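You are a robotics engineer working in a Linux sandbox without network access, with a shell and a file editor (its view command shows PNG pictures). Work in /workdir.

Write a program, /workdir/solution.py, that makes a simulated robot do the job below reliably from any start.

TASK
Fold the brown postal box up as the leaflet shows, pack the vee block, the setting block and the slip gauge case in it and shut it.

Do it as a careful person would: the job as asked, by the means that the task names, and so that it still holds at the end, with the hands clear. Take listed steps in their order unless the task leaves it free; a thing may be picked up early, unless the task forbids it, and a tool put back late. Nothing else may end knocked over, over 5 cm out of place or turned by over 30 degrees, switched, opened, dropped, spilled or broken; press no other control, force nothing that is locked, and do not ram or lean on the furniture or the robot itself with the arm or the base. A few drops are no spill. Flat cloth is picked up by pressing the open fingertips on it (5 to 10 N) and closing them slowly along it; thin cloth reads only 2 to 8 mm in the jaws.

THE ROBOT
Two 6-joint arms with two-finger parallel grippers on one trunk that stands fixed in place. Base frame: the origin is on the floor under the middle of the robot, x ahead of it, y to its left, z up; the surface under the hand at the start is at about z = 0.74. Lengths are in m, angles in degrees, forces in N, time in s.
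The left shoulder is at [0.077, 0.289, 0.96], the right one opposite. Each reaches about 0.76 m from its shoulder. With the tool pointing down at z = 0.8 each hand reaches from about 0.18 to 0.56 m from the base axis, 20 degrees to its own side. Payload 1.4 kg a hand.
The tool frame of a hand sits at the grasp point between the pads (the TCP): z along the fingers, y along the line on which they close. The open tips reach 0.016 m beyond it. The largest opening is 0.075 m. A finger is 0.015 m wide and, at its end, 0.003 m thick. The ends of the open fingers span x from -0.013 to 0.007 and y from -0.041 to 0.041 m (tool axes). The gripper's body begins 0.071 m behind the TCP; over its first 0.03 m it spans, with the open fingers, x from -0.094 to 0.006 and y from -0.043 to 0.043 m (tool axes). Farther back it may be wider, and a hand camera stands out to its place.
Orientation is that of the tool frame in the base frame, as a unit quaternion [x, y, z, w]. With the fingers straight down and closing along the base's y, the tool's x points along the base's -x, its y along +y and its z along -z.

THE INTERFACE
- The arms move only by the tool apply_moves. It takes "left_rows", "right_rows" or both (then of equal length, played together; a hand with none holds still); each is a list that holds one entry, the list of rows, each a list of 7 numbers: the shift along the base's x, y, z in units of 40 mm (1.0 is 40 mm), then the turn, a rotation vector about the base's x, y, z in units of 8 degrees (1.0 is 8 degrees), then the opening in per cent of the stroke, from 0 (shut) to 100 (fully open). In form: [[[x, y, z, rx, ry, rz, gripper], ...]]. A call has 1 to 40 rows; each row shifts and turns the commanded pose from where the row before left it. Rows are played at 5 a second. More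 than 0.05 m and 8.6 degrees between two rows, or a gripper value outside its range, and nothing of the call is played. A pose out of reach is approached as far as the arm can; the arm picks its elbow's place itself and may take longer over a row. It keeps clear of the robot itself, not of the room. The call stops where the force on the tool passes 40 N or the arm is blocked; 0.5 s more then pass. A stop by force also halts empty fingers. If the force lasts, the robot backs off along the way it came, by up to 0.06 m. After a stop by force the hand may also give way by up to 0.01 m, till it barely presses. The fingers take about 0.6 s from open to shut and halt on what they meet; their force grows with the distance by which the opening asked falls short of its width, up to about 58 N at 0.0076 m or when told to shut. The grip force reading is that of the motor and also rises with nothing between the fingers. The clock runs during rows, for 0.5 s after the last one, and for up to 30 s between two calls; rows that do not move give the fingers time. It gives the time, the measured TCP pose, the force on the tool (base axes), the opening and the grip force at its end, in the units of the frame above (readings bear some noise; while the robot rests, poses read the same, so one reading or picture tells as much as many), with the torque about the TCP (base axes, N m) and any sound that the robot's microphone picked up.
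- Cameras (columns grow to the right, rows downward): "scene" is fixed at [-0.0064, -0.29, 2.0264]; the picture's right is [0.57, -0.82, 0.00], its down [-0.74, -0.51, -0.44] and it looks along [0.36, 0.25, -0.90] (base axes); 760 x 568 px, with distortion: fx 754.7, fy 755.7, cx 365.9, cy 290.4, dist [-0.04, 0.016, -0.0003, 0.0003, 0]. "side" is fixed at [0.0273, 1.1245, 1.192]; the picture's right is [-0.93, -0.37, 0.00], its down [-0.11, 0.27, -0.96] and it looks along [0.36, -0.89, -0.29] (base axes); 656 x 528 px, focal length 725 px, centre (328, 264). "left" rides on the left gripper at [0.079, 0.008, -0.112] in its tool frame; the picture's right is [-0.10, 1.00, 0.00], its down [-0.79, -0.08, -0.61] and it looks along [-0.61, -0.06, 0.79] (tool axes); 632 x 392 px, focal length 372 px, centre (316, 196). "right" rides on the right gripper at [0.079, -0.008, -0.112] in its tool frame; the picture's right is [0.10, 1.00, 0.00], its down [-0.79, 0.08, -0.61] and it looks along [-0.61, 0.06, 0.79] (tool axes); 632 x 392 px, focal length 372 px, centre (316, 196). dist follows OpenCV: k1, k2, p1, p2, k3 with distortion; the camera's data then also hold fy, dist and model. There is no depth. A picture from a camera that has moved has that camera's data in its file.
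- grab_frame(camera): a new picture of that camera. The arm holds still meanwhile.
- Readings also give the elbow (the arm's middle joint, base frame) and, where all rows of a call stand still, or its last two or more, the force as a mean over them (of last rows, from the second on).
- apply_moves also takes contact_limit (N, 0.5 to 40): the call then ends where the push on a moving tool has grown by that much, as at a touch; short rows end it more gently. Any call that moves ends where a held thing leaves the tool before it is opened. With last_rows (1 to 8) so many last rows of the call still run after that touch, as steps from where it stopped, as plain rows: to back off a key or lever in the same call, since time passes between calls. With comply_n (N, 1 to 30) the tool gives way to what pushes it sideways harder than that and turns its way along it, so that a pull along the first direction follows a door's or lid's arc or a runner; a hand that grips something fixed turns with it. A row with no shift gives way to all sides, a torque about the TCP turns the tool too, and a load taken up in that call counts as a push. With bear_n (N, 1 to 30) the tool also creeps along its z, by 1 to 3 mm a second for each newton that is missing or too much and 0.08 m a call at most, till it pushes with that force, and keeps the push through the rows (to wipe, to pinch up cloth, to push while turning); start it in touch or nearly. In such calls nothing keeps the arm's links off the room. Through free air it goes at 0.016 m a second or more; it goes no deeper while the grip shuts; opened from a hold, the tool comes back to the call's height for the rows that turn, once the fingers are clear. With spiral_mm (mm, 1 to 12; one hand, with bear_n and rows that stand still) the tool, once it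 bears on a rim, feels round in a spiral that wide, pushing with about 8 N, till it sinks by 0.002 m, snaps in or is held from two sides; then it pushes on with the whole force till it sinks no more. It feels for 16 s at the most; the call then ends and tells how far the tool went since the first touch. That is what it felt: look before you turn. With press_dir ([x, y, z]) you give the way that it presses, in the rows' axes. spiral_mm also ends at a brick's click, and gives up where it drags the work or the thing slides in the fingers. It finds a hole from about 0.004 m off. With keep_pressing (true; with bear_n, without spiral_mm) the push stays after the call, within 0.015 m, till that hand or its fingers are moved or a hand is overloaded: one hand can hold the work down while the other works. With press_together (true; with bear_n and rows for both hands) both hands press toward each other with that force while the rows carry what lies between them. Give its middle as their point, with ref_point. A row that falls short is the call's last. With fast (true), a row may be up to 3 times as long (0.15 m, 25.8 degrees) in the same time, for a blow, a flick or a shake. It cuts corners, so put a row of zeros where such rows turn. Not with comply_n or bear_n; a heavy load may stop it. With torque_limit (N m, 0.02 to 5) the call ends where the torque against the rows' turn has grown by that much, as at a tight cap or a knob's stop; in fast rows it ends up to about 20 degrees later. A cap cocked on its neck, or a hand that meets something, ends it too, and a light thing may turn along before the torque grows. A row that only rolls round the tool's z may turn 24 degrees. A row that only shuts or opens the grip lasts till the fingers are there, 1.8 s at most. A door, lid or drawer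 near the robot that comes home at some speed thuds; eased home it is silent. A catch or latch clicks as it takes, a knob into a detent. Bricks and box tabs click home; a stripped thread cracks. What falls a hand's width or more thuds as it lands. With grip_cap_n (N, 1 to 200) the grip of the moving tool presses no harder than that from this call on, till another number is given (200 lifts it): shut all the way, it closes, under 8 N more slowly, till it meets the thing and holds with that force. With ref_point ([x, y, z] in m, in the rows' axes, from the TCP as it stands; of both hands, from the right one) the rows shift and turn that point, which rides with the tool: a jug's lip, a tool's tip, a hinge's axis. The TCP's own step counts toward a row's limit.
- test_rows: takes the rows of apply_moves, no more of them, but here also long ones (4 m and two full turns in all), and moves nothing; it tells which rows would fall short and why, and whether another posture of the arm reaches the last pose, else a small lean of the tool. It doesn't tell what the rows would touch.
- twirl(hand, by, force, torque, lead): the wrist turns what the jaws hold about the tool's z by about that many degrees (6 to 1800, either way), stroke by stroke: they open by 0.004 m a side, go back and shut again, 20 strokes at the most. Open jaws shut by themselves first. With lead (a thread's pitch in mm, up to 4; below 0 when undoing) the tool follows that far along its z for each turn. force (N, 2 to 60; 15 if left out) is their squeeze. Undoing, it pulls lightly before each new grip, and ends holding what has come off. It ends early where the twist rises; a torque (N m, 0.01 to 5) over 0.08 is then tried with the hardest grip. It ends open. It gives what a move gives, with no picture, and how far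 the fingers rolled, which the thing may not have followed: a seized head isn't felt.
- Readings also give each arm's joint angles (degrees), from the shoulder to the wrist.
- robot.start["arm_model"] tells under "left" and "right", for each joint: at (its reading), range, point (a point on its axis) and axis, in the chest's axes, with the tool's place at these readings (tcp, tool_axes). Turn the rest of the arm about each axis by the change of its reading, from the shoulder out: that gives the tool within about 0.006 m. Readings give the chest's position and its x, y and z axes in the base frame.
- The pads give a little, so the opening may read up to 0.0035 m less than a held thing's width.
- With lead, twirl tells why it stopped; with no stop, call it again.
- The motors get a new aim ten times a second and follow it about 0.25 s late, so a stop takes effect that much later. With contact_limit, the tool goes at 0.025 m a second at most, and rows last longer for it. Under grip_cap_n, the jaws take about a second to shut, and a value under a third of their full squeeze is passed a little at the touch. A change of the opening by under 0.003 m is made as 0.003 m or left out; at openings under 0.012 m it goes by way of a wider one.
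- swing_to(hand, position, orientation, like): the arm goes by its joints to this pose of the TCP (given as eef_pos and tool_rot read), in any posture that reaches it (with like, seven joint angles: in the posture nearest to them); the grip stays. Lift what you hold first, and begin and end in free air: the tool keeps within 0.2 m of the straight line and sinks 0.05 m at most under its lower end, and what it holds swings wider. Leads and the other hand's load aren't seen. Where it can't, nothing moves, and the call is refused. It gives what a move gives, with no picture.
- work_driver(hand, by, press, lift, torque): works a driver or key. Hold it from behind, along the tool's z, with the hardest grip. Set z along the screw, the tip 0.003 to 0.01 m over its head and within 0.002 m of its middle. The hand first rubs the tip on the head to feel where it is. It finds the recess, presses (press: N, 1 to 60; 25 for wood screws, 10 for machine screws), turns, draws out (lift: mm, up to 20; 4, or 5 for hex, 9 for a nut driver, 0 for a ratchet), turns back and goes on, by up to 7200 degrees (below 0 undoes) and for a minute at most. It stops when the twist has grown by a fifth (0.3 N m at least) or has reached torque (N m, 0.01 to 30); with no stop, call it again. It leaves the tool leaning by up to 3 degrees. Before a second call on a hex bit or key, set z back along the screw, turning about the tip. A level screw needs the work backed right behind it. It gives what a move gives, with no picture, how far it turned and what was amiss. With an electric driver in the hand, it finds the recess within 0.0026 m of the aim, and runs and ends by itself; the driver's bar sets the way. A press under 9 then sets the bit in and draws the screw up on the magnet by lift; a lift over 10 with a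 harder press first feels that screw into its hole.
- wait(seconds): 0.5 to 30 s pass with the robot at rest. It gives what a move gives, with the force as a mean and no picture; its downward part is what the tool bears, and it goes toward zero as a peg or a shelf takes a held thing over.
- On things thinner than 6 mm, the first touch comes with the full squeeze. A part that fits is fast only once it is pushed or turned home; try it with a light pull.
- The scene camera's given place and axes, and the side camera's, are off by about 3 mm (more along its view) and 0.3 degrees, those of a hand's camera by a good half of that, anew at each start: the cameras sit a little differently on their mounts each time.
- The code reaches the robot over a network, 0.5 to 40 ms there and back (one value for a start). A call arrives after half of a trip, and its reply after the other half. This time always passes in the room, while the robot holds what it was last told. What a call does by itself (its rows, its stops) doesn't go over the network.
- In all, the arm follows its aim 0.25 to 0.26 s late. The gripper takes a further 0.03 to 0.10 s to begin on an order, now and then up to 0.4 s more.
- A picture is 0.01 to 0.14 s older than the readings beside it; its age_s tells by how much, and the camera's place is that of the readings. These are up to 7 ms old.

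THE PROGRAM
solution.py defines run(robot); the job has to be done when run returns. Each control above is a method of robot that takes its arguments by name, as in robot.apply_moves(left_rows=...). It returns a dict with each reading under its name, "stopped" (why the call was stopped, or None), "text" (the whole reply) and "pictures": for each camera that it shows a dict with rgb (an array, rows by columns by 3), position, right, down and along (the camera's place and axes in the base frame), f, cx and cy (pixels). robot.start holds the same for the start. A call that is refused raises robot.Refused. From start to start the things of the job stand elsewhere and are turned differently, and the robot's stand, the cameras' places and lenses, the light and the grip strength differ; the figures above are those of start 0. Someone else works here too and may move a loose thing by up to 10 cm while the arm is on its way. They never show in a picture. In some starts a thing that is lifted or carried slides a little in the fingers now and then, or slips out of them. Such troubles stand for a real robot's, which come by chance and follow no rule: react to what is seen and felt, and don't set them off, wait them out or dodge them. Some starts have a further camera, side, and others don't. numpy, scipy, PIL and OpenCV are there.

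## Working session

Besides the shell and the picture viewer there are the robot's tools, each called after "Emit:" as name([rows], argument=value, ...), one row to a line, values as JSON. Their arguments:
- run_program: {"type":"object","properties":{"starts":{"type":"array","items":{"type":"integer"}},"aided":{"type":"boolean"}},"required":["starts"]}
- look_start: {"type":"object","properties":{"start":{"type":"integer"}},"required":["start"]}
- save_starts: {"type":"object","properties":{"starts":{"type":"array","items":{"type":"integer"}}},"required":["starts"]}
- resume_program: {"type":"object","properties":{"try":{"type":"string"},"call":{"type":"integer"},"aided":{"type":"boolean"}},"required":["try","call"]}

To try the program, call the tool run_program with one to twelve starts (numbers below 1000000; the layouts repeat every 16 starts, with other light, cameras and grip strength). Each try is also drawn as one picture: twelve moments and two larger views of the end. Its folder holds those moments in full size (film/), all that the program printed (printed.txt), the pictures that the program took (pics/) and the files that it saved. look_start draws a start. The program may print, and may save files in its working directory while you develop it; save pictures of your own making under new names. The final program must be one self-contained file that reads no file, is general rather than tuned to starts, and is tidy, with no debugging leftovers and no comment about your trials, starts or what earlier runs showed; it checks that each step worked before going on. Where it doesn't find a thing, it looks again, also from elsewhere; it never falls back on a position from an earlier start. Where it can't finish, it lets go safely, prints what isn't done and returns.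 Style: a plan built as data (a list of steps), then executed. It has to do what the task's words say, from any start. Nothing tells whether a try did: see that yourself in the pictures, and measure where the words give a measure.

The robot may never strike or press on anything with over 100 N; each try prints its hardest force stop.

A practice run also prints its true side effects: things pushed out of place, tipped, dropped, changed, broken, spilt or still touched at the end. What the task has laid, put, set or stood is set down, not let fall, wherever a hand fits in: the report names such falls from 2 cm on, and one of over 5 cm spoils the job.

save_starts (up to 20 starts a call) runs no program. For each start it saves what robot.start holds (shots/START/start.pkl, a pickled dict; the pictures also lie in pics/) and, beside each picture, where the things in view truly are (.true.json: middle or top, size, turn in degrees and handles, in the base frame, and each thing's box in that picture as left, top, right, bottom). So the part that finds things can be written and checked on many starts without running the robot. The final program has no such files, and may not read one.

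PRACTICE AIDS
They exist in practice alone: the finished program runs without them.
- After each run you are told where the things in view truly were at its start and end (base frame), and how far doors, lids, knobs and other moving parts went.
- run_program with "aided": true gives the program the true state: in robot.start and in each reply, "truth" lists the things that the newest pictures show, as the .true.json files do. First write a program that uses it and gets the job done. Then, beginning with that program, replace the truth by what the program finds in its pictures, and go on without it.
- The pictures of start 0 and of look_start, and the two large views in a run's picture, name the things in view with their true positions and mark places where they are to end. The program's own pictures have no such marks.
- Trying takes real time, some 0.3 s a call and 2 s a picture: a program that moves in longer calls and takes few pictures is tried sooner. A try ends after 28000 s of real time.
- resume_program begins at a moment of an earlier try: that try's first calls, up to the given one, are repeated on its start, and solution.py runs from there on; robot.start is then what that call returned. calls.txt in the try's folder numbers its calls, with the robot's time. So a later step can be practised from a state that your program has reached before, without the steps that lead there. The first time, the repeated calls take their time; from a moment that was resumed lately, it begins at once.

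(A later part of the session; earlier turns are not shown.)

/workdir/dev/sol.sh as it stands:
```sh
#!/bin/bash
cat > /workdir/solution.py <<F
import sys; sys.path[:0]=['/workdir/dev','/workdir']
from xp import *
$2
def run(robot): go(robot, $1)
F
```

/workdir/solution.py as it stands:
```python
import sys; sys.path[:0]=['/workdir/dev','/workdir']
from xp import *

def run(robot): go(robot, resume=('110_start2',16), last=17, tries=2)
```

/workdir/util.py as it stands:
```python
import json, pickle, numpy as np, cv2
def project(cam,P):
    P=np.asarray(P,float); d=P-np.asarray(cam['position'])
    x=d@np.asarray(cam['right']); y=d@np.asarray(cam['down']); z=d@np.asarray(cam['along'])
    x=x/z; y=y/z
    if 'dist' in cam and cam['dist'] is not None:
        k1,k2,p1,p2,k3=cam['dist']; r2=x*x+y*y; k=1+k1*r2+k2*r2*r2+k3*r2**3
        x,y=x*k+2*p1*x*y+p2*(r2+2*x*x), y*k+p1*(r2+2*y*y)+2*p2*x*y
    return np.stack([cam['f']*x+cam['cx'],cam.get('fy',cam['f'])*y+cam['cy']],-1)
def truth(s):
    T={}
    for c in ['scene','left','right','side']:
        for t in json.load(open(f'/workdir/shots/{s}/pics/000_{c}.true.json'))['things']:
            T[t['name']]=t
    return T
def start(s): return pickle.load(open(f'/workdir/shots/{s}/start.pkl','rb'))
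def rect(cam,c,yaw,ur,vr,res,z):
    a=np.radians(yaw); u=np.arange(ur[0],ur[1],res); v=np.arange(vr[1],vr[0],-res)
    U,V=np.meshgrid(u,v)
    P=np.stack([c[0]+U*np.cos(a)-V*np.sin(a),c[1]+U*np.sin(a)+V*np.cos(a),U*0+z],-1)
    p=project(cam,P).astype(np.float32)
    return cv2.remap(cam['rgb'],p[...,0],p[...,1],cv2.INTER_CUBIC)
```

Emit:
resume_program(try="110_start2", call=271, aided=true)

```text
start 2: the program ran to its end; ended at 699 s after 37 calls; force stops 0; side effects: none; picture: runs/128_start2/film.png
truly, at the start (base frame, m): brown postal box middle [0.536, 0.079, 0.741], turned 134.0 degrees; vee block middle [0.641, -0.194, 0.752], turned 4.0 degrees; brown postal box inside top [0.535, 0.078, 0.743], turned 134.0 degrees; setting block middle [0.576, -0.113, 0.75], turned 121.0 degrees; slip gauge case middle [0.718, -0.002, 0.751], turned 96.0 degrees; brown postal box right back ear middle [0.402, 0.088, 0.741], turned to 0.0 degrees (shut 90.0, open 0.0); brown postal box lid flap middle [0.352, -0.101, 0.741], turned to -0.0 degrees (shut 90.0, open 0.0); brown postal box right lid wing middle [0.345, 0.019, 0.741], turned to 0.0 degrees (shut 90.0, open 0.0); brown postal box right side middle [0.466, 0.151, 0.741], turned to 0.0 degrees (shut 90.0, open 0.0); brown postal box lid middle [0.41, -0.044, 0.741], turned to -0.0 degrees (shut 90.0, open 0.0); brown postal box left lid wing middle [0.472, -0.111, 0.741], turned to 0.0 degrees (shut 90.0, open 0.0); brown postal box back wall middle [0.471, 0.016, 0.741], turned to -0.0 degrees (shut 90.0, open 0.0); brown postal box right front ear middle [0.532, 0.215, 0.741], turned to -0.0 degrees (shut 90.0, open 0.0); brown postal box left back ear middle [0.542,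 -0.056, 0.741], turned to 0.0 degrees (shut 90.0, open 0.0); brown postal box front wall middle [0.601, 0.142, 0.741], turned to -0.0 degrees (shut 90.0, open 0.0); brown postal box wall top middle [0.617, 0.158, 0.741], turned to -0.0 degrees (shut 90.0, open 0.0)
truly, at the end (base frame, m): brown postal box middle [0.412, 0.066, 0.742], turned 24.0 degrees; vee block middle [0.641, -0.194, 0.752], turned 4.0 degrees; brown postal box inside top [0.411, 0.068, 0.743], turned 24.0 degrees; setting block middle [0.576, -0.113, 0.75], turned 121.0 degrees; slip gauge case middle [0.718, -0.002, 0.751], turned 96.0 degrees; brown postal box lid flap middle [0.309, 0.302, 0.741], turned to 0.0 degrees (shut 90.0, open 0.0); brown postal box lid middle [0.341, 0.228, 0.741], turned to 0.0 degrees (shut 90.0, open 0.0); brown postal box right lid wing middle [0.424, 0.266, 0.742], turned to 0.0 degrees (shut 90.0, open 0.0); brown postal box left lid wing middle [0.257, 0.194, 0.742], turned to 0.0 degrees (shut 90.0, open 0.0); brown postal box back wall middle [0.376, 0.149, 0.742], turned to -0.1 degrees (shut 90.0, open 0.0); brown postal box right back ear middle [0.439, 0.155, 0.76], turned to 83.8 degrees (shut 90.0, open 0.0); brown postal box left back ear middle [0.329, 0.107, 0.76], turned to 82.7 degrees (shut 90.0, open 0.0); brown postal box left front ear middle [0.386, -0.02, 0.76], turned to 89.5 degrees (shut 90.0, open 0.0); brown postal box wall top middle [0.439, 0.003, 0.779], turned to 93.9 degrees (shut 90.0, open 0.0); brown postal box front wall middle [0.441, 0.0, 0.761], turned to 89.2 degrees (shut 90.0, open 0.0); brown postal box right side middle [0.487, 0.099, 0.761], turned to 89.9 degrees (shut 90.0, open 0.0)
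truly, parts that move: brown postal box right back ear turns from 90 (shut) to 0 (open) degrees: 0 at the start, 0 to 83.8 on the way, 83.8 at the end; brown postal box lid flap turns from 90 (shut) to 0 (open) degrees: -0 at the start, -0 to -0 on the way, 0 at the end; brown postal box right lid wing turns from 90 (shut) to 0 (open) degrees: 0 at the start, 0 to 0 on the way, 0 at the end; brown postal box right side turns from 90 (shut) to 0 (open) degrees: 0 at the start, 0 to 90 on the way, 89.9 at the end; brown postal box lid turns from 90 (shut) to 0 (open) degrees: -0 at the start, -0 to -0 on the way, 0 at the end; brown postal box left lid wing turns from 90 (shut) to 0 (open) degrees: 0 at the start, 0 to 0 on the way, 0 at the end; brown postal box back wall turns from 90 (shut) to 0 (open) degrees: -0 at the start, -0.1 to -0 on the way, -0.1 at the end; brown postal box right front ear turns from 90 (shut) to 0 (open) degrees: -0 at the start, -0 to 89.5 on the way, 89.5 at the end
left: []
```

```bash
cd /workdir && cat runs/128_start2/log.txt; cat dev/build.py; cat dev/brief.py; cat dev/log.sh; dev/sol.sh ""
```

```text
16 roll the inner wall over  t=615.8 call=271 real=0
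  Fold.do.ways right room 16 merit 106 (box 23) #6 (405,69,24)
  TEXT heard: click, click
    => i105 box(1,0,-0) fe+=90 fr=89 tp=82 in=97 peak 24 | err tp+8 in-7
17 press its tabs home  t=680.4 call=297 real=107
  Fold.do.ways right room 15 merit 115 (joints) #27 (406,69,24)
    => i109 box(0,0,0) tp=94 in=85 peak 10
LEFT [] t=699 real=126
"""concatenate the modules into solution.py"""
import re,sys
out=['''"""Folds the postal box as its leaflet shows, packs the three items in it and shuts it."""''']
for m in 'core model vision shape finding motion moves job'.split():
    s=open(f'/workdir/dev/{m}.py').read()
    out.append(re.sub(r'^from \w+ import \*\n','',s).strip())
text=out[0]+'\n'+'\n\n\n'.join(out[1:])+'\n'
compile(text,'solution.py','exec')
open(sys.argv[1] if len(sys.argv)>1 else '/workdir/solution.py','w').write(text); print(text.count('\n'),'lines')
"""compact summary of run logs: python3 dev/brief.py RUN..."""
import sys,glob,re
for r in sys.argv[1:]:
  for d in sorted(glob.glob('/workdir/runs/%03d_*'%int(r))):
    L=open(d+'/log.txt').read().split('\n'); blocks=[]
    for l in L:
        if re.match(r'\d+ ',l): blocks.append([l])
        elif blocks: blocks[-1].append(l)
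    print('==',d[14:],L[-2][:100])
    for b,n in zip(blocks,blocks[1:]+[['end']]):
        again=n[0].split()[0]==b[0].split()[0] or (n[0]=='end' and 'LEFT []' not in L[-2]) or (n[0]!='end' and int(n[0].split()[0])<int(b[0].split()[0]))
        odd=[l for l in b[1:] if (': ' in l and 'click' not in l)]
        if odd or (again and not ('pack' in b[0] and 'set_aside' in b[1])):
            print(' ',re.sub(r' +t=\S+| real.*','',b[0]),'|',' '.join(re.sub(r' merit.*?#',' #',re.sub(r'\S*ways |box\(-?[01],-?[01],-?[01]\) ','',l.strip()))[:110] for l in b[1:] if l.strip() and not l.startswith(('LEFT','  TEXT stop'))))
#!/bin/bash
# log.sh RUNGLOB [FROM [TO]]
awk -v a=${2:-0} -v b=${3:-99} '/^[0-9]+ /{p=($1>=a&&$1<=b)} p' /workdir/runs/$1*/log.txt | sed 's/ real=[0-9]*//; s/ merit [0-9]*//; s/Fold.do.ways //; s/  t=[0-9.]*//; s/(the readings.*//; s/; the commanded.*//' | grep -v 'TEXT stopped' | cut -c1-150
```

Emit:
run_program(starts=[0,3,7,12,13,14], aided=true)

```text
start 0: the program ran to its end; ended at 1080 s after 474 calls; force stops 0; side effects: none; picture: runs/129_start0/film.png
truly, at the start (base frame, m): brown postal box middle [0.37, 0.101, 0.741], turned 39.0 degrees; vee block middle [0.513, -0.14, 0.752], turned -109.0 degrees; brown postal box inside top [0.369, 0.102, 0.743], turned 39.0 degrees; setting block middle [0.63, -0.214, 0.75], turned -19.0 degrees; slip gauge case middle [0.442, -0.224, 0.751], turned 87.0 degrees; brown postal box left side middle [0.292, 0.038, 0.741], turned to 0.0 degrees (shut 90.0, open 0.0); brown postal box back wall middle [0.314, 0.171, 0.741], turned to -0.0 degrees (shut 90.0, open 0.0); brown postal box left back ear middle [0.236, 0.108, 0.741], turned to 0.0 degrees (shut 90.0, open 0.0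); brown postal box front wall middle [0.427, 0.03, 0.741], turned to -0.0 degrees (shut 90.0, open 0.0); brown postal box left front ear middle [0.349, -0.034, 0.741], turned to 0.0 degrees (shut 90.0, open 0.0); brown postal box right side middle [0.449, 0.163, 0.741], turned to 0.0 degrees (shut 90.0, open 0.0); brown postal box lid middle [0.26, 0.238, 0.741], turned to 0.0 degrees (shut 90.0, open 0.0); brown postal box left lid wing middle [0.188, 0.183, 0.741], turned to 0.0 degrees (shut 90.0, open 0.0); brown postal box wall top middle [0.441, 0.012, 0.741], turned to 0.0 degrees (shut 90.0, open 0.0); brown postal box right back ear middle [0.393, 0.233, 0.741], turned to 0.0 degrees (shut 90.0, open 0.0); brown postal box inner wall middle [0.455, -0.005, 0.741], turned to 0.0 degrees (shut 90.0, open 0.0)
truly, at the end (base frame, m): brown postal box middle [0.398, 0.07, 0.741], turned -14.0 degrees; vee block middle [0.428, 0.039, 0.755], turned -104.0 degrees; brown postal box inside top [0.398, 0.072, 0.743], turned -14.0 degrees; setting block middle [0.359, 0.053, 0.753], turned -14.0 degrees; slip gauge case middle [0.404, 0.099, 0.754], turned -13.0 degrees; brown postal box left back ear middle [0.356, 0.151, 0.76], turned to 89.3 degrees (shut 90.0, open 0.0); brown postal box back wall middle [0.415, 0.141, 0.761], turned to 87.4 degrees (shut 90.0, open 0.0); brown postal box left lid wing middle [0.325, 0.094, 0.762], turned to 92.4 degrees (shut 90.0, open 0.0); brown postal box left side middle [0.319, 0.09, 0.761], turned to 89.9 degrees (shut 90.0, open 0.0); brown postal box right back ear middle [0.472, 0.122, 0.76], turned to 90.1 degrees (shut 90.0, open 0.0); brown postal box wall top middle [0.381, 0.004, 0.779], turned to 90.8 degrees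 (shut 90.0, open 0.0); brown postal box lid middle [0.399, 0.077, 0.776], turned to 95.5 degrees (shut 90.0, open 0.0); brown postal box front wall middle [0.38, 0.001, 0.761], turned to 89.2 degrees (shut 90.0, open 0.0); brown postal box left front ear middle [0.325, 0.018, 0.76], turned to 89.5 degrees (shut 90.0, open 0.0); brown postal box inner wall middle [0.382, 0.008, 0.761], turned to 88.2 degrees (shut 90.0, open 0.0); brown postal box right front ear middle [0.437, -0.01, 0.76], turned to 89.5 degrees (shut 90.0, open 0.0)
truly, parts that move: brown postal box left side turns from 90 (shut) to 0 (open) degrees: 0 at the start, -0.8 to 155.6 on the way, 89.9 at the end; brown postal box back wall turns from 90 (shut) to 0 (open) degrees: -0 at the start, -0.2 to 90.7 on the way, 87.4 at the end; brown postal box left back ear turns from 90 (shut) to 0 (open) degrees: 0 at the start, -52.1 to 90.1 on the way, 89.3 at the end; brown postal box front wall turns from 90 (shut) to 0 (open) degrees: -0 at the start, -0 to 90.7 on the way, 89.2 at the end; brown postal box left front ear turns from 90 (shut) to 0 (open) degrees: 0 at the start, -49.3 to 92.4 on the way, 89.5 at the end; brown postal box right side turns from 90 (shut) to 0 (open) degrees: 0 at the start, 0 to 150.3 on the way, 88.9 at the end; brown postal box lid turns from 90 (shut) to 0 (open) degrees: 0 at the start, -1.4 to 95.5 on the way, 95.5 at the end; brown postal box left lid wing turns from 90 (shut) to 0 (open) degrees: 0 at the start, -0.1 to 172 on the way, 92.4 at the end
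left: []

start 3: the program ran to its end; ended at 1095 s after 494 calls; force stops 0; side effects: none; picture: runs/129_start3/film.png
truly, at the start (base frame, m): brown postal box middle [0.397, 0.093, 0.741], turned -73.0 degrees; vee block middle [0.354, -0.113, 0.752], turned 177.0 degrees; brown postal box inside top [0.398, 0.093, 0.743], turned -73.0 degrees; setting block middle [0.438, -0.135, 0.75], turned -26.0 degrees; slip gauge case middle [0.566, -0.158, 0.751], turned -71.0 degrees; brown postal box inner wall middle [0.267, 0.054, 0.741], turned to -0.0 degrees (shut 90.0, open 0.0); brown postal box wall top middle [0.288, 0.06, 0.741], turned to -0.0 degrees (shut 90.0, open 0.0); brown postal box front wall middle [0.31, 0.066, 0.741], turned to -0.0 degrees (shut 90.0, open 0.0); brown postal box right front ear middle [0.338, -0.03, 0.741], turned to 0.0 degrees (shut 90.0, open 0.0); brown postal box left front ear middle [0.28, 0.162, 0.741], turned to -0.0 degrees (shut 90.0, open 0.0); brown postal box right side middle [0.426, -0.004, 0.741], turned to 0.0 degrees (shut 90.0, open 0.0); brown postal box left side middle [0.368, 0.189, 0.741], turned to 0.0 degrees (shut 90.0, open 0.0); brown postal box right back ear middle [0.512, 0.022, 0.741], turned to 0.0 degrees (shut 90.0, open 0.0); brown postal box back wall middle [0.484, 0.119, 0.741], turned to -0.0 degrees (shut 90.0, open 0.0); brown postal box left back ear middle [0.454, 0.215, 0.741], turned to 0.0 degrees (shut 90.0, open 0.0); brown postal box lid middle [0.566, 0.143, 0.741], turned to -0.0 degrees (shut 90.0, open 0.0)
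truly, at the end (base frame, m): brown postal box middle [0.433, 0.072, 0.741], turned -14.0 degrees; vee block middle [0.46, 0.046, 0.755], turned -104.0 degrees; brown postal box inside top [0.434, 0.074, 0.743], turned -14.0 degrees; setting block middle [0.395, 0.055, 0.753], turned -14.0 degrees; slip gauge case middle [0.44, 0.101, 0.754], turned 167.0 degrees; brown postal box left back ear middle [0.392, 0.153, 0.76], turned to 89.3 degrees (shut 90.0, open 0.0); brown postal box back wall middle [0.451, 0.142, 0.761], turned to 86.9 degrees (shut 90.0, open 0.0); brown postal box left lid wing middle [0.361, 0.095, 0.762], turned to 93.0 degrees (shut 90.0, open 0.0); brown postal box left side middle [0.354, 0.091, 0.761], turned to 89.8 degrees (shut 90.0, open 0.0); brown postal box wall top middle [0.417, 0.005, 0.779], turned to 90.1 degrees (shut 90.0, open 0.0); brown postal box left front ear middle [0.361, 0.019, 0.76], turned to 89.5 degrees (shut 90.0, open 0.0); brown postal box front wall middle [0.416, 0.002, 0.761], turned to 89.2 degrees (shut 90.0, open 0.0); brown postal box lid middle [0.435, 0.079, 0.776], turned to 95.8 degrees (shut 90.0, open 0.0); brown postal box inner wall middle [0.418, 0.009, 0.761], turned to 88.9 degrees (shut 90.0, open 0.0); brown postal box right back ear middle [0.508, 0.124, 0.76], turned to 89.2 degrees (shut 90.0, open 0.0); brown postal box lid flap middle [0.419, 0.013, 0.758], turned to 83.6 degrees (shut 90.0, open 0.0)
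truly, parts that move: brown postal box inner wall turns from 90 (shut) to 0 (open) degrees: -0 at the start, -0 to 110 on the way, 88.9 at the end; brown postal box wall top turns from 90 (shut) to 0 (open) degrees: -0 at the start, -0 to 97.9 on the way, 90.1 at the end; brown postal box front wall turns from 90 (shut) to 0 (open) degrees: -0 at the start, -0 to 90.7 on the way, 89.2 at the end; brown postal box right front ear turns from 90 (shut) to 0 (open) degrees: 0 at the start, -61.7 to 92.2 on the way, 89.5 at the end; brown postal box left front ear turns from 90 (shut) to 0 (open) degrees: -0 at the start, -44.2 to 91.1 on the way, 89.5 at the end; brown postal box right side turns from 90 (shut) to 0 (open) degrees: 0 at the start, 0 to 158.8 on the way, 89.5 at the end; brown postal box left side turns from 90 (shut) to 0 (open) degrees: 0 at the start, 0 to 154.1 on the way, 89.8 at the end; brown postal box right back ear turns from 90 (shut) to 0 (open) degrees: 0 at the start, -60.5 to 89.2 on the way, 89.2 at the end
left: []

start 7: the program ran to its end; ended at 1120 s after 509 calls; force stops 0; side effects: none; picture: runs/129_start7/film.png
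truly, at the start (base frame, m): brown postal box middle [0.376, 0.185, 0.741], turned -56.0 degrees; vee block middle [0.565, -0.147, 0.752], turned -65.0 degrees; brown postal box inside top [0.377, 0.186, 0.743], turned -56.0 degrees; setting block middle [0.505, -0.09, 0.75], turned 25.0 degrees; slip gauge case middle [0.554, 0.016, 0.751], turned 26.0 degrees; brown postal box left side middle [0.319, 0.268, 0.741], turned to 0.0 degrees (shut 90.0, open 0.0); brown postal box left back ear middle [0.394, 0.318, 0.741], turned to 0.0 degrees (shut 90.0, open 0.0); brown postal box back wall middle [0.451, 0.236, 0.741], turned to -0.0 degrees (shut 90.0, open 0.0); brown postal box left front ear middle [0.244, 0.216, 0.741], turned to 0.0 degrees (shut 90.0, open 0.0); brown postal box front wall middle [0.301, 0.134, 0.741], turned to -0.0 degrees (shut 90.0, open 0.0); brown postal box wall top middle [0.282, 0.121, 0.741], turned to 0.0 degrees (shut 90.0, open 0.0); brown postal box left lid wing middle [0.472, 0.361, 0.741], turned to 0.0 degrees (shut 90.0, open 0.0); brown postal box lid middle [0.522, 0.284, 0.741], turned to 0.0 degrees (shut 90.0, open 0.0); brown postal box right side middle [0.432, 0.102, 0.741], turned to 0.0 degrees (shut 90.0, open 0.0); brown postal box inner wall middle [0.264, 0.109, 0.741], turned to 0.0 degrees (shut 90.0, open 0.0); brown postal box right back ear middle [0.507, 0.152, 0.741], turned to 0.0 degrees (shut 90.0, open 0.0)
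truly, at the end (base frame, m): brown postal box middle [0.444, 0.071, 0.741], turned -14.0 degrees; vee block middle [0.475, 0.035, 0.755], turned -103.0 degrees; brown postal box inside top [0.444, 0.073, 0.743], turned -14.0 degrees; setting block middle [0.408, 0.05, 0.753], turned -14.0 degrees; slip gauge case middle [0.451, 0.104, 0.754], turned -12.0 degrees; brown postal box left back ear middle [0.402, 0.152, 0.76], turned to 89.2 degrees (shut 90.0, open 0.0); brown postal box back wall middle [0.461, 0.141, 0.761], turned to 86.8 degrees (shut 90.0, open 0.0); brown postal box left lid wing middle [0.371, 0.094, 0.763], turned to 94.0 degrees (shut 90.0, open 0.0); brown postal box left side middle [0.364, 0.09, 0.761], turned to 89.6 degrees (shut 90.0, open 0.0); brown postal box lid middle [0.445, 0.078, 0.777], turned to 95.4 degrees (shut 90.0, open 0.0); brown postal box wall top middle [0.427, 0.004, 0.779], turned to 90.2 degrees (shut 90.0, open 0.0); brown postal box left front ear middle [0.371, 0.018, 0.76], turned to 89.5 degrees (shut 90.0, open 0.0); brown postal box right back ear middle [0.518, 0.123, 0.76], turned to 89.2 degrees (shut 90.0, open 0.0); brown postal box front wall middle [0.426, 0.001, 0.761], turned to 89.2 degrees (shut 90.0, open 0.0); brown postal box inner wall middle [0.428, 0.008, 0.761], turned to 88.7 degrees (shut 90.0, open 0.0); brown postal box lid flap middle [0.429, 0.012, 0.759], turned to 83.9 degrees (shut 90.0, open 0.0)
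truly, parts that move: brown postal box left side turns from 90 (shut) to 0 (open) degrees: 0 at the start, 0 to 151.5 on the way, 89.6 at the end; brown postal box left back ear turns from 90 (shut) to 0 (open) degrees: 0 at the start, -38.3 to 89.2 on the way, 89.2 at the end; brown postal box back wall turns from 90 (shut) to 0 (open) degrees: -0 at the start, -0.2 to 90.7 on the way, 86.8 at the end; brown postal box left front ear turns from 90 (shut) to 0 (open) degrees: 0 at the start, -34.9 to 97 on the way, 89.5 at the end; brown postal box front wall turns from 90 (shut) to 0 (open) degrees: -0 at the start, -0.1 to 90.8 on the way, 89.2 at the end; brown postal box wall top turns from 90 (shut) to 0 (open) degrees: 0 at the start, 0 to 98 on the way, 90.2 at the end; brown postal box left lid wing turns from 90 (shut) to 0 (open) degrees: 0 at the start, 0 to 172 on the way, 94 at the end; brown postal box lid turns from 90 (shut) to 0 (open) degrees: 0 at the start, -0.2 to 95.4 on the way, 95.4 at the end
left: []

start 12: the program ran to its end; ended at 1480 s after 768 calls; force stops 0; side effects: none; picture: runs/129_start12/film.png
truly, at the start (base frame, m): brown postal box middle [0.358, 0.067, 0.741], turned -76.0 degrees; vee block middle [0.475, -0.219, 0.752], turned 118.0 degrees; brown postal box inside top [0.36, 0.067, 0.743], turned -76.0 degrees; setting block middle [0.633, -0.103, 0.75], turned 36.0 degrees; slip gauge case middle [0.507, -0.126, 0.751], turned 161.0 degrees; brown postal box left front ear middle [0.245, 0.141, 0.741], turned to 0.0 degrees (shut 90.0, open 0.0); brown postal box right front ear middle [0.295, -0.053, 0.741], turned to 0.0 degrees (shut 90.0, open 0.0); brown postal box front wall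 middle [0.27, 0.044, 0.741], turned to -0.0 degrees (shut 90.0, open 0.0); brown postal box wall top middle [0.249, 0.039, 0.741], turned to -0.0 degrees (shut 90.0, open 0.0); brown postal box inner wall middle [0.227, 0.033, 0.741], turned to 0.0 degrees (shut 90.0, open 0.0); brown postal box left side middle [0.333, 0.164, 0.741], turned to 0.0 degrees (shut 90.0, open 0.0); brown postal box right side middle [0.383, -0.031, 0.741], turned to 0.0 degrees (shut 90.0, open 0.0); brown postal box left back ear middle [0.421, 0.186, 0.741], turned to 0.0 degrees (shut 90.0, open 0.0); brown postal box back wall middle [0.446, 0.089, 0.741], turned to -0.0 degrees (shut 90.0, open 0.0); brown postal box right back ear middle [0.471, -0.008, 0.741], turned to 0.0 degrees (shut 90.0, open 0.0); brown postal box left lid wing middle [0.509, 0.2, 0.741], turned to 0.0 degrees (shut 90.0, open 0.0)
truly, at the end (base frame, m): brown postal box middle [0.403, 0.072, 0.741], turned -14.0 degrees; vee block middle [0.436, 0.042, 0.755], turned 78.0 degrees; brown postal box inside top [0.404, 0.073, 0.743], turned -14.0 degrees; setting block middle [0.374, 0.061, 0.753], turned -11.0 degrees; slip gauge case middle [0.466, -0.159, 0.751], turned -161.0 degrees; brown postal box lid flap middle [0.452, 0.273, 0.858], turned to 58.5 degrees (shut 90.0, open 0.0); brown postal box left lid wing middle [0.364, 0.235, 0.817], turned to 92.0 degrees (shut 90.0, open 0.0); brown postal box lid middle [0.44, 0.223, 0.804], turned to 0.5 degrees (shut 90.0, open 0.0); brown postal box right lid wing middle [0.512, 0.199, 0.817], turned to 94.1 degrees (shut 90.0, open 0.0); brown postal box left back ear middle [0.362, 0.154, 0.76], turned to 85.4 degrees (shut 90.0, open 0.0); brown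 postal box back wall middle [0.424, 0.156, 0.753], turned to 36.3 degrees (shut 90.0, open 0.0); brown postal box left side middle [0.324, 0.091, 0.761], turned to 90.5 degrees (shut 90.0, open 0.0); brown postal box right back ear middle [0.478, 0.126, 0.76], turned to 84.1 degrees (shut 90.0, open 0.0); brown postal box wall top middle [0.387, 0.005, 0.779], turned to 90.5 degrees (shut 90.0, open 0.0); brown postal box front wall middle [0.386, 0.002, 0.761], turned to 89.2 degrees (shut 90.0, open 0.0); brown postal box left front ear middle [0.331, 0.019, 0.76], turned to 89.5 degrees (shut 90.0, open 0.0)
truly, parts that move: brown postal box left front ear turns from 90 (shut) to 0 (open) degrees: 0 at the start, -78.8 to 89.5 on the way, 89.5 at the end; brown postal box right front ear turns from 90 (shut) to 0 (open) degrees: 0 at the start, -64 to 89.5 on the way, 89.5 at the end; brown postal box front wall turns from 90 (shut) to 0 (open) degrees: -0 at the start, -0 to 90 on the way, 89.2 at the end; brown postal box wall top turns from 90 (shut) to 0 (open) degrees: -0 at the start, -0 to 97.7 on the way, 90.5 at the end; brown postal box inner wall turns from 90 (shut) to 0 (open) degrees: 0 at the start, 0 to 111.1 on the way, 88.4 at the end; brown postal box left side turns from 90 (shut) to 0 (open) degrees: 0 at the start, 0 to 163.1 on the way, 90.5 at the end; brown postal box right side turns from 90 (shut) to 0 (open) degrees: 0 at the start, 0 to 159.6 on the way, 89.6 at the end; brown postal box left back ear turns from 90 (shut) to 0 (open) degrees: 0 at the start, -78.8 to 89.1 on the way, 85.4 at the end
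left: ['pack the slip gauge case']

start 13: the program ran to its end; ended at 1155 s after 551 calls; force stops 1, the hardest at 40 N; side effects: none; picture: runs/129_start13/film.png
truly, at the start (base frame, m): brown postal box middle [0.387, 0.067, 0.741], turned -58.0 degrees; vee block middle [0.435, -0.087, 0.752], turned -70.0 degrees; brown postal box inside top [0.389, 0.067, 0.743], turned -58.0 degrees; setting block middle [0.521, -0.191, 0.75], turned 27.0 degrees; slip gauge case middle [0.309, -0.175, 0.751], turned -102.0 degrees; brown postal box left side middle [0.334, 0.152, 0.741], turned to 0.0 degrees (shut 90.0, open 0.0); brown postal box left front ear middle [0.257, 0.103, 0.741], turned to 0.0 degrees (shut 90.0, open 0.0); brown postal box front wall middle [0.31, 0.019, 0.741], turned to -0.0 degrees (shut 90.0, open 0.0); brown postal box wall top middle [0.291, 0.007, 0.741], turned to 0.0 degrees (shut 90.0, open 0.0); brown postal box left back ear middle [0.411, 0.199, 0.741], turned to 0.0 degrees (shut 90.0, open 0.0); brown postal box inner wall middle [0.273, -0.005, 0.741], turned to 0.0 degrees (shut 90.0, open 0.0); brown postal box right front ear middle [0.363, -0.067, 0.741], turned to 0.0 degrees (shut 90.0, open 0.0); brown postal box back wall middle [0.465, 0.114, 0.741], turned to -0.0 degrees (shut 90.0, open 0.0); brown postal box right side middle [0.441, -0.019, 0.741], turned to 0.0 degrees (shut 90.0, open 0.0); brown postal box left lid wing middle [0.491, 0.238, 0.741], turned to 0.0 degrees (shut 90.0, open 0.0); brown postal box right back ear middle [0.517, 0.029, 0.741], turned to 0.0 degrees (shut 90.0, open 0.0)
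truly, at the end (base frame, m): brown postal box middle [0.403, 0.07, 0.741], turned -14.0 degrees; vee block middle [0.43, 0.034, 0.755], turned -104.0 degrees; brown postal box inside top [0.403, 0.071, 0.743], turned -14.0 degrees; setting block middle [0.37, 0.049, 0.753], turned -14.0 degrees; slip gauge case middle [0.405, 0.107, 0.754], turned -14.0 degrees; brown postal box left back ear middle [0.361, 0.15, 0.76], turned to 89.3 degrees (shut 90.0, open 0.0); brown postal box back wall middle [0.42, 0.14, 0.761], turned to 86.8 degrees (shut 90.0, open 0.0); brown postal box left lid wing middle [0.33, 0.093, 0.763], turned to 92.2 degrees (shut 90.0, open 0.0); brown postal box left side middle [0.324, 0.089, 0.761], turned to 90.4 degrees (shut 90.0, open 0.0); brown postal box wall top middle [0.387, 0.003, 0.779], turned to 89.9 degrees (shut 90.0, open 0.0); brown postal box right back ear middle [0.477, 0.122, 0.76], turned to 89.2 degrees (shut 90.0, open 0.0); brown postal box lid middle [0.405, 0.077, 0.777], turned to 95.4 degrees (shut 90.0, open 0.0); brown postal box front wall middle [0.386, 0.0, 0.761], turned to 89.2 degrees (shut 90.0, open 0.0); brown postal box left front ear middle [0.331, 0.017, 0.76], turned to 89.5 degrees (shut 90.0, open 0.0); brown postal box inner wall middle [0.388, 0.007, 0.761], turned to 89.0 degrees (shut 90.0, open 0.0); brown postal box lid flap middle [0.389, 0.011, 0.76], turned to 83.9 degrees (shut 90.0, open 0.0)
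truly, parts that move: brown postal box left side turns from 90 (shut) to 0 (open) degrees: 0 at the start, 0 to 157.5 on the way, 90.4 at the end; brown postal box left front ear turns from 90 (shut) to 0 (open) degrees: 0 at the start, -67.9 to 91.8 on the way, 89.5 at the end; brown postal box front wall turns from 90 (shut) to 0 (open) degrees: -0 at the start, -0 to 90 on the way, 89.2 at the end; brown postal box wall top turns from 90 (shut) to 0 (open) degrees: 0 at the start, 0 to 97.8 on the way, 89.9 at the end; brown postal box left back ear turns from 90 (shut) to 0 (open) degrees: 0 at the start, -69.2 to 90.1 on the way, 89.3 at the end; brown postal box inner wall turns from 90 (shut) to 0 (open) degrees: 0 at the start, 0 to 110 on the way, 89 at the end; brown postal box right front ear turns from 90 (shut) to 0 (open) degrees: 0 at the start, -55.1 to 91.7 on the way, 89.5 at the end; brown postal box back wall turns from 90 (shut) to 0 (open) degrees: -0 at the start, -0.1 to 90.7 on the way, 86.8 at the end
left: []

start 14: the program ran to its end; ended at 1137 s after 524 calls; force stops 0; side effects: none; picture: runs/129_start14/film.png
truly, at the start (base frame, m): brown postal box middle [0.39, 0.076, 0.741], turned -26.0 degrees; vee block middle [0.65, -0.035, 0.752], turned -4.0 degrees; brown postal box inside top [0.391, 0.077, 0.743], turned -26.0 degrees; setting block middle [0.526, -0.017, 0.75], turned -84.0 degrees; slip gauge case middle [0.524, -0.2, 0.751], turned -46.0 degrees; brown postal box left side middle [0.299, 0.12, 0.741], turned to 0.0 degrees (shut 90.0, open 0.0); brown postal box left front ear middle [0.259, 0.038, 0.741], turned to 0.0 degrees (shut 90.0, open 0.0); brown postal box left back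 ear middle [0.339, 0.201, 0.741], turned to 0.0 degrees (shut 90.0, open 0.0); brown postal box front wall middle [0.35, -0.006, 0.741], turned to -0.0 degrees (shut 90.0, open 0.0); brown postal box back wall middle [0.43, 0.157, 0.741], turned to -0.0 degrees (shut 90.0, open 0.0); brown postal box wall top middle [0.34, -0.026, 0.741], turned to 0.0 degrees (shut 90.0, open 0.0); brown postal box inner wall middle [0.331, -0.046, 0.741], turned to 0.0 degrees (shut 90.0, open 0.0); brown postal box right side middle [0.48, 0.032, 0.741], turned to 0.0 degrees (shut 90.0, open 0.0); brown postal box left lid wing middle [0.387, 0.277, 0.741], turned to 0.0 degrees (shut 90.0, open 0.0); brown postal box right front ear middle [0.44, -0.051, 0.741], turned to 0.0 degrees (shut 90.0, open 0.0); brown postal box lid middle [0.467, 0.234, 0.741], turned to 0.0 degrees (shut 90.0, open 0.0)
truly, at the end (base frame, m): brown postal box middle [0.404, 0.074, 0.741], turned -16.0 degrees; vee block middle [0.43, 0.041, 0.755], turned 74.0 degrees; brown postal box inside top [0.404, 0.076, 0.743], turned -16.0 degrees; setting block middle [0.362, 0.054, 0.753], turned 165.0 degrees; slip gauge case middle [0.415, 0.104, 0.754], turned -15.0 degrees; brown postal box left back ear middle [0.365, 0.156, 0.76], turned to 89.2 degrees (shut 90.0, open 0.0); brown postal box back wall middle [0.424, 0.144, 0.761], turned to 86.9 degrees (shut 90.0, open 0.0); brown postal box left lid wing middle [0.331, 0.1, 0.762], turned to 91.5 degrees (shut 90.0, open 0.0); brown postal box left side middle [0.325, 0.097, 0.761], turned to 89.5 degrees (shut 90.0, open 0.0); brown postal box lid middle [0.406, 0.081, 0.776], turned to 95.6 degrees (shut 90.0, open 0.0); brown postal box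 wall top middle [0.385, 0.008, 0.779], turned to 92.4 degrees (shut 90.0, open 0.0); brown postal box front wall middle [0.384, 0.005, 0.761], turned to 89.2 degrees (shut 90.0, open 0.0); brown postal box inner wall middle [0.386, 0.012, 0.76], turned to 86.6 degrees (shut 90.0, open 0.0); brown postal box left front ear middle [0.329, 0.024, 0.76], turned to 89.5 degrees (shut 90.0, open 0.0); brown postal box right front ear middle [0.441, -0.008, 0.76], turned to 89.5 degrees (shut 90.0, open 0.0); brown postal box lid flap middle [0.387, 0.016, 0.759], turned to 83.7 degrees (shut 90.0, open 0.0)
truly, parts that move: brown postal box left side turns from 90 (shut) to 0 (open) degrees: 0 at the start, -0.2 to 152.8 on the way, 89.5 at the end; brown postal box left front ear turns from 90 (shut) to 0 (open) degrees: 0 at the start, -39.4 to 92.8 on the way, 89.5 at the end; brown postal box left back ear turns from 90 (shut) to 0 (open) degrees: 0 at the start, -42.9 to 90.1 on the way, 89.2 at the end; brown postal box front wall turns from 90 (shut) to 0 (open) degrees: -0 at the start, -0.1 to 90.7 on the way, 89.2 at the end; brown postal box back wall turns from 90 (shut) to 0 (open) degrees: -0 at the start, -0.1 to 90.7 on the way, 86.9 at the end; brown postal box wall top turns from 90 (shut) to 0 (open) degrees: 0 at the start, 0 to 97.9 on the way, 92.4 at the end; brown postal box inner wall turns from 90 (shut) to 0 (open) degrees: 0 at the start, 0 to 109.4 on the way, 86.6 at the end; brown postal box right side turns from 90 (shut) to 0 (open) degrees: 0 at the start, 0 to 156.3 on the way, 89.9 at the end
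left: []
```

```bash
cd /workdir; python3 dev/brief.py 129 | cut -c1-330
```

```text
== 129_start0 LEFT [] t=1080 real=1509
  16 roll the inner wall over call=245 | right room 17 #6 (413,63,23) roll the inner wall over: the fingers did not close on the card => i96 box(2,2,0) in=40 peak 22 | err fe--35 fe++5 tp+17 in-15
  16 roll the inner wall over call=276 | right room 17 #6 (413,66,22) TEXT heard: click, click => i104 fe-=90 fe+=90 fr=89 tp=80 in=99 peak 24 | err tp+10 in-9
== 129_start12 LEFT ['pack the slip gauge case'] t=1480 real=1862
  4 crease the side- call=72 | right room 24 #12 (398,60,-54) => i33 box(17,2,2) s-=86 fe-=-14 peak 27
  26 pack the setting block call=439 | shifts.by_push right setting block room 18 #49 (397,74,-13) sight v168 corr (-4,-2,-0) (210,110) (625,-102,37) -> (634,-171,41)
  26 pack the setting block call=448 | shifts.by_grip right setting block room 15 #37 (397,74,-13) (627,-171,42) -> (546,-221,10)
  26 pack the setting block call=468 | right setting block room 19 #20 (397,74,-13) pack the setting block: the fingers did not close on the item => i175 peak 12 | err w-+19
  26 pack the setting block call=481 | right setting block room 18 #16 (397,75,-13) sight v179 corr (-1,-1,4) pack the setting block: stopped in row 8 (right hand): the held thing left the tool; the commanded pose is now => i180 peak 12 | err w-+14
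  27 pack the slip gauge case call=521 | shifts.by_grip right slip gauge case room 20 #69 (397,73,-13) sight v190 corr (-1,-2,3) (500,-126,161) -> (502,-142,-160)
  27 pack the slip gauge case call=542 | shifts.by_grip right slip gauge case room 24 #69 (397,73,-13) (495,-142,200) -> (457,-172,-162)
  27 pack the slip gauge case call=561 | shifts.by_grip right slip gauge case room 39 #24 (397,73,-13) (450,-171,19) -> (517,-172,-164)
  27 pack the slip gauge case call=579 | shifts.by_grip right slip gauge case room 22 #18 (397,73,-13) sight v199 corr (-3,-2,-1) (510,-171,16) -> (489,-220,-169)
  27 pack the slip gauge case call=595 | shifts.by_grip right slip gauge case room 43 #24 (397,73,-13) sight v202 corr (-2,-3,1) (482,-220,11) -> (488,-159,-162)
  27 pack the slip gauge case call=613 | shifts.by_grip right slip gauge case room 28 #18 (397,73,-13) (480,-159,19) -> (440,-126,-155)
  27 pack the slip gauge case call=632 | shifts.by_grip right slip gauge case room 33 #18 (397,73,-13) sight v208 corr (-1,-3,2) (433,-126,24) -> (392,-156,-156)
  27 pack the slip gauge case call=647 | shifts.by_grip right slip gauge case room 24 #63 (397,73,-13) (385,-157,204) -> (360,-204,-162)
  27 pack the slip gauge case call=666 | shifts.by_grip right slip gauge case room 38 #18 (397,73,-13) sight v214 corr (-1,-4,2) (353,-204,19) -> (391,-252,-172)
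  27 pack the slip gauge case call=682 | shifts.by_grip right slip gauge case room 19 #12 (397,73,-13) (384,-252,8) -> (457,-250,-173)
  27 pack the slip gauge case call=701 | shifts.by_grip right slip gauge case room 22 #69 (397,73,-13) sight v221 corr (-3,-3,0) (450,-250,187) -> (522,-238,-172)
  27 pack the slip gauge case call=716 | shifts.by_grip right slip gauge case room 45 #75 (397,73,-13) (515,-238,188) -> (482,-191,-166)
  27 pack the slip gauge case call=735 | shifts.by_grip right slip gauge case room 43 #24 (397,73,-13) (476,-190,15) -> (418,-190,-163)
  27 pack the slip gauge case call=754 | shifts.by_grip right slip gauge case room 19 #36 (397,73,-13) (413,-190,17) -> (466,-159,-161)
== 129_start13 LEFT [] t=1154 real=1573
  4 crease the side- call=89 | left room 22 #14 (357,77,-59) crease the side-: stopped in row 7 (left hand): the force on the tool passed its limit at 40 N (the readings a => i39 box(30,6,3) s-=90 fe-=-34 be-=-13 peak 24 | err s--5
  11 turn the front ear- in call=210 | shifts.by_grip right vee block room 27 #36 (401,173,-24) (430,-85,21) -> (422,-221,12) move_box.by_grip left room 26 #14 (401,173,-24) => i91 box(2,2,-0) peak 10 right room 10 #8 (401,73,24) => i95 fe-=82 peak 17
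  16 roll the inner wall over call=319 | right room 18 #6 (407,71,23) TEXT heard: click, click => i119 fe-=90 fe+=90 fr=89 tp=81 in=98 peak 24 | err tp+9 in-8
  24 crease the wing+ call=428 | left room 11 #24 (403,89,24) => i151 peak 24
== 129_start14 LEFT [] t=1137 real=1512
  3 fold the side- over call=72 | right room 34 #12 (403,28,-53) => i31 box(4,1,0) s-=65 peak 13
  16 roll the inner wall over call=288 | right room 17 #6 (411,69,24) sight v104 corr (3,1,-1) => i105 box(2,0,0) fe-=90 fr=89 tp=79 in=100 peak 25 | err tp+11 in-10
  25 pack the vee block call=409 | move_box.by_grip left room 32 #14 (408,95,26) => i142 box(-1,2,1) peak 5 shifts.by_push right vee block room 9 #51 (400,72,-13) sight v146 corr (0,-3,-1) (0,70) (648,-31,175) -> (574,-32,85)
  25 pack the vee block call=427 | shifts.by_grip right vee block room 12 #74 (400,72,-13) sight v149 corr (1,-6,2) (573,-31,-3) -> (451,-126,114)
  26 pack the setting block call=473 | right setting block room 17 #22 (400,72,-13) sight v158 corr (1,-6,3) => i159 peak 12 lies at (-38,-28,174) v162
  26 pack the setting block call=491 | lies at (-41,-27,179) v163 pack the setting block: the setting block is out of reach => i164 peak 0
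== 129_start3 LEFT [] t=1095 real=1476
  7 fold the side+ over call=110 | left room 30 #15 (420,154,-54) sight v44 corr (-3,1,0) => i45 box(-8,1,-0) s+=67 peak 15 | err s+-6
  11 turn the front ear- in call=175 | move_box.by_grip left room 25 #14 (439,113,-24) => i71 box(-2,1,-0) peak 5 | err be++16 right room 12 #8 (458,130,24) => i75 fe-=80 peak 16 | err be++15
  27 pack the slip gauge case call=444 | shifts.by_grip right slip gauge case room 11 #82 (436,70,-14) sight v162 corr (0,-1,4) (568,-161,-71) -> (518,-156,-163)
== 129_start7 LEFT [] t=1120 real=1509
  1 lift the back ear- call=25 | move_box.by_touch left room 35 #0 (373,189,-56) => i17 box(-4,6,3) peak 6 left room 14 #18 (362,117,-53) => i21 be-=45 peak 25
  11 turn the front ear- in call=181 | shifts.by_grip right setting block room 20 #24 (398,116,-22) sight v70 corr (-4,-5,1) (500,-90,26) -> (566,-249,5) shifts.by_grip right slip gauge case room 6 #42 (398,116,-22) sight v73 corr (-3,-6,0) (549,14,27) -> (646,-75,22) move_box.by_grip left room 28 #14 (398,116,-22) sight v76 cor
  16 roll the inner wall over call=299 | right room 17 #6 (397,69,24) TEXT heard: click, click => i105 fe+=90 fr=89 tp=81 in=98 peak 25 | err tp+9 in-8
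  27 pack the slip gauge case call=470 | shifts.by_push right slip gauge case room 4 #109 (440,71,-13) (195,110) (644,-73,22) -> (545,-149,22)
```

```bash
cd /workdir && dev/log.sh 129_start12 25 26; dev/log.sh 129_start12 27 27 | head -8; echo; dev/log.sh 129_start14 25 28; grep -n "class Item" -A32 dev/*.py | cut -d- -f3- | head -60; grep -n "^ITEMS" -A5 dev/*.py
```

```text
25 pack the vee block call=411
  move_box.by_grip left room 30 (joints) #14 (391,90,19)
    => i158 box(-4,3,1) peak 6
  Pack.do.ways right vee block room 18 (joints) #32 (396,74,-13)
    sight v162 corr (0,-1,-3)
    => i163 box(0,0,0) peak 13 | err w-+16
    lies at (40,-21,180) v166
26 pack the setting block call=439
  shifts.by_push right setting block room 18 (slip gauge case) #49 (397,74,-13)
    sight v168 corr (-4,-2,-0)
     (210,110) (625,-102,37) -> (634,-171,41)
26 pack the setting block call=448
  shifts.by_grip right setting block room 15 (joints) #37 (397,74,-13)
      (627,-171,42) -> (546,-221,10)
26 pack the setting block call=468
  Pack.do.ways right setting block room 19 (box) #20 (397,74,-13)
pack the setting block: the fingers did not close on the item
    => i175 box(0,1,0) peak 12 | err w-+19
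26 pack the setting block call=481
  Pack.do.ways right setting block room 18 (joints) #16 (397,75,-13)
    sight v179 corr (-1,-1,4)
pack the setting block: stopped in row 8 (right hand): the held thing left the tool
    => i180 box(0,-1,-0) peak 12 | err w-+14
26 pack the setting block call=500
  Pack.do.ways right setting block room 18 (joints) #43 (397,73,-13)
    => i185 box(0,0,0) peak 13 | err w-+16
    lies at (-26,-14,-177) v188
27 pack the slip gauge case call=521
  shifts.by_grip right slip gauge case room 20 (joints) #69 (397,73,-13)
    sight v190 corr (-1,-2,3)
      (500,-126,161) -> (502,-142,-160)
27 pack the slip gauge case call=542
  shifts.by_grip right slip gauge case room 24 (joints) #69 (397,73,-13)
      (495,-142,200) -> (457,-172,-162)
27 pack the slip gauge case call=561

25 pack the vee block call=409
  move_box.by_grip left room 32 (joints) #14 (408,95,26)
    => i142 box(-1,2,1) peak 5
  shifts.by_push right vee block room 9 (joints) #51 (400,72,-13)
    sight v146 corr (0,-3,-1)
     (0,70) (648,-31,175) -> (574,-32,85)
25 pack the vee block call=427
  shifts.by_grip right vee block room 12 (joints) #74 (400,72,-13)
    sight v149 corr (1,-6,2)
      (573,-31,-3) -> (451,-126,114)
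25 pack the vee block call=450
  Pack.do.ways right vee block room 17 (joints) #98 (400,72,-13)
    sight v152 corr (0,-3,-1)
    => i153 box(0,0,-0) peak 14
    lies at (31,-23,178) v156
26 pack the setting block call=473
  Pack.do.ways right setting block room 17 (box) #22 (400,72,-13)
    sight v158 corr (1,-6,3)
    => i159 box(-1,-1,1) peak 12
    lies at (-38,-28,174) v162
26 pack the setting block call=491
    lies at (-41,-27,179) v163
pack the setting block: the setting block is out of reach
    => i164 box(0,0,-0) peak 0
27 pack the slip gauge case call=495
  Pack.do.ways right slip gauge case room 12 (vee block) #53 (398,71,-12)
    sight v168 corr (0,-3,-1)
    => i169 box(0,0,-0) peak 12
    lies at (0,35,-2) v172
28 shut the lid call=515
  left room 17 (joints) #9 (398,71,-12)
    => i174 box(4,6,-4) be-=89 be+=89 bk=87 lid=96 fl=84 peak 7
LEFT [] t=1137
dev/model.py:39:class Item(NamedTuple):
    """A thing to pack: its size (mm), weight (N), colour, how light it is, its place in the box and its groove (mm)."""
    size: tuple
    weight: float
    colour: str
    shade: int
    slot: tuple
    groove: tuple = ()

    def bounds(self):
        return np.array(self.size) * [[-0.0005, -0.0005, 0], [0.0005, 0.0005, 0.001]]

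    def corners(self):
        return np.array(list(product(*self.bounds().T)))

    def faces(self):
        """The corners of its upper faces."""
        x, y, z = np.array(self.size) / [2, 2, 1]
        ridge = [(-y, z), *self.groove, (y, z)]
        return np.array([[(end, *point) for point in pair for end in (-x, x)] for pair in zip(ridge, ridge[1:])]) / 1000

    def period(self):
        """The turn after which it looks much the same."""
        return np.pi if self.size[0] > 1.2 * self.size[1] else np.pi / 2


ITEMS = {'vee block': Item((45, 40, 25), 2.5, 'steel', -1, (38, -20), ((-14, 25), (0, 10), (14, 25))),
         'setting block': Item((60, 40, 20), 3.0, 'steel', 1, (-31, -20)),
         'slip gauge case': Item((72, 44, 22), 1.5, 'wood', 0, (0, 37))}
LEAFLET = np.array([[-0.21, 0, -0.02], [0.21, 0.3, 0]])
LEAFLET_LEAN = 60


dev/model.py:65:ITEMS = {'vee block': Item((45, 40, 25), 2.5, 'steel', -1, (38, -20), ((-14, 25), (0, 10), (14, 25))),
dev/model.py-66-         'setting block': Item((60, 40, 20), 3.0, 'steel', 1, (-31, -20)),
dev/model.py-67-         'slip gauge case': Item((72, 44, 22), 1.5, 'wood', 0, (0, 37))}
dev/model.py-68-LEAFLET = np.array([[-0.21, 0, -0.02], [0.21, 0.3, 0]])
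dev/model.py-69-LEAFLET_LEAN = 60
dev/model.py-70-
```

```bash
cd /workdir && grep -h "lies at" runs/1[012]*/log.txt | awk '{print $3}' | tr '\n' ' '; echo; sed -n '468,500p' runs/129_start12/calls.txt | cut -c1-200
```

```text
(33,-26,0) (-34,-24,178) (-1,30,-1) (41,-17,-179) (-35,-22,-179) (33,-23,1) (-36,-20,7) (8,35,0) (33,-23,0) (-34,-24,-180) (3,40,1) (11,32,180) (36,-26,-179) (-32,-26,180) (0,31,-179) (37,-25,2) (-35,-26,-179) (1,39,2) (33,-27,-178) (-34,-27,179) (-3,39,-1) (34,-22,6) (-32,-25,-1) (-3,39,-3) (37,-24,2) (-33,-25,-179) (-2,33,-1) (40,-21,180) (-26,-14,-177) (35,-28,180) (-27,-26,178) (-5,39,-1) (31,-23,178) (-38,-28,174) (-41,-27,179) (0,35,-2) (33,-19,-180) (-33,-25,-179) (1,31,-177) (39,-27,180) (-31,-28,177) (-1,37,-175) 
468 1071.7 s grab_frame
469 1071.8 s grab_frame
470 1074.7 s apply_moves
471 1074.7 s grab_frame
472 1076.0 s apply_moves
473 1077.9 s apply_moves
474 1078.9 s apply_moves
475 1079.8 s apply_moves
476 1083.6 s apply_moves
477 1085.9 s apply_moves
478 1088.3 s apply_moves
479 1088.3 s grab_frame
480 1088.4 s grab_frame
481 1088.5 s grab_frame
482 1089.6 s grab_frame
483 1092.7 s apply_moves
484 1092.7 s grab_frame
485 1093.7 s apply_moves
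486 1095.4 s apply_moves
487 1096.4 s apply_moves
488 1097.3 s apply_moves
489 1100.7 s apply_moves
490 1102.2 s apply_moves
491 1103.2 s apply_moves
492 1106.5 s apply_moves
493 1109.0 s apply_moves
494 1111.6 s apply_moves
495 1112.3 s swing_to
496 1113.5 s apply_moves
497 1114.2 s swing_to
498 1114.3 s grab_frame
499 1114.4 s grab_frame
500 1114.4 s grab_frame
```

```bash
cd /workdir && cat dev/state.py; grep -n "TEXT" runs/129_start12/log.txt | tail; ls runs/129_start12 | head -30
```

```text
"""load a saved state offline"""
import sys,os; os.environ['OPENBLAS_NUM_THREADS']='1'; sys.path[:0]=['/workdir','/workdir/dev']
from xp import *
import util,glob
class _R:
    Refused=Exception
    def __init__(s): s.start=util.start(15)
def load(run,i):
    b=X(_R()); b.__dict__.update(pickle.load(open(rundir(run)+'/state_%02d.pk'%i,'rb'))); return b
from mont import mont
def rundir(run):
    if isinstance(run,tuple): return '/workdir/runs/%03d_start%d'%run
    return run if isinstance(run,str) else glob.glob('/workdir/runs/%03d_*'%run)[0]
_CH={}
def chains(run):
    if run not in _CH: _CH[run]=pickle.load(open(sorted(glob.glob(rundir(run)+'/i*.pk'))[0],'rb'))
    return _CH[run]['chains']
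def ld(run,n):
    """view, world, record"""
    d=pickle.load(open(rundir(run)+'/v%03d.pk'%n,'rb')); p=dict(d['pic']); p['rgb']=cv2.imdecode(p['rgb'],1)
    v=View(d['name'],p,d['q'],d['cast']); v.clear=np.unpackbits(d['clear'])[:v.clear.size].reshape(v.clear.shape).astype(np.float32); v.n=n
    W=world(chains(run),d['x'],d['P'],_CH[run]['table']); W.aim(v); return v,W,d
def bgr(v,g=.7): return np.ascontiguousarray((255*(v.rgb[...,::-1]/255.)**g).astype(np.uint8))
def insp(run,n): return pickle.load(open(rundir(run)+'/i%03d.pk'%n,'rb'))
def insps(run): return [int(f[-6:-3]) for f in sorted(glob.glob(rundir(run)+'/i*.pk'))]
def crop(v,W,x,size=(420,300),im=None):
    p=v.project(np.vstack(slabs(x[:3],dict(zip(CREASES,deg(x[3:]))))))
    c=(p.min(0)+p.max(0))/2; s=max((p.max(0)-p.min(0))/size)*1.1
    M=np.array([[1/s,0,size[0]/2-c[0]/s],[0,1/s,size[1]/2-c[1]/s]])
    return cv2.warpAffine(bgr(v) if im is None else im,M,size,flags=cv2.INTER_CUBIC)
def tray(v,x,im=None,size=(630,400),names=('base','side+','side-','front')):
    S=slabs(x[:3],dict(zip(CREASES,deg(x[3:]))))
    p=v.project(np.vstack([S[NAMES.index(n)] for n in names]))
    c=(p.min(0)+p.max(0))/2; s=max((p.max(0)-p.min(0))/size)*1.25
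    M=np.array([[1/s,0,size[0]/2-c[0]/s],[0,1/s,size[1]/2-c[1]/s]])
    return cv2.warpAffine(bgr(v) if im is None else im,M,size,flags=cv2.INTER_CUBIC),M

def allowed(W,I):
    def f(place):
        if I['leaflet']:
            R,t,bounds=I['leaflet']
            if block_gaps(bounds,(np.r_[place,TABLE_Z]+np.linspace(0,.25,11)[:,None]*UP-t)@R).min()<.025: return False
        return inside(W.table,place)>0
    return f
def found(v,W,I,known={}):
    c=v.clear.copy(); F=find_items(v,allowed(W,I),lambda p:CARD*(inside(HULLS[0],relative(frame_at(*p,0),W.box())[1][:2])>0),known); v.clear=c
    return {k:(fit_item(v,ITEMS[k],p[:2],p[3])[0],p) for k,p in F.items()}
65:  TEXT heard: click, click
119:  TEXT stopped in row 8 (right hand): the held thing left the tool; the commanded pose is now the measured one
calls.txt
film
film.png
i011.pk
i016.pk
i021.pk
i025.pk
i029.pk
i033.pk
i038.pk
i042.pk
i046.pk
i050.pk
i054.pk
i058.pk
i063.pk
i067.pk
i071.pk
i076.pk
i080.pk
i084.pk
i089.pk
i093.pk
i097.pk
i101.pk
i105.pk
i109.pk
i113.pk
i117.pk
i122.pk
```

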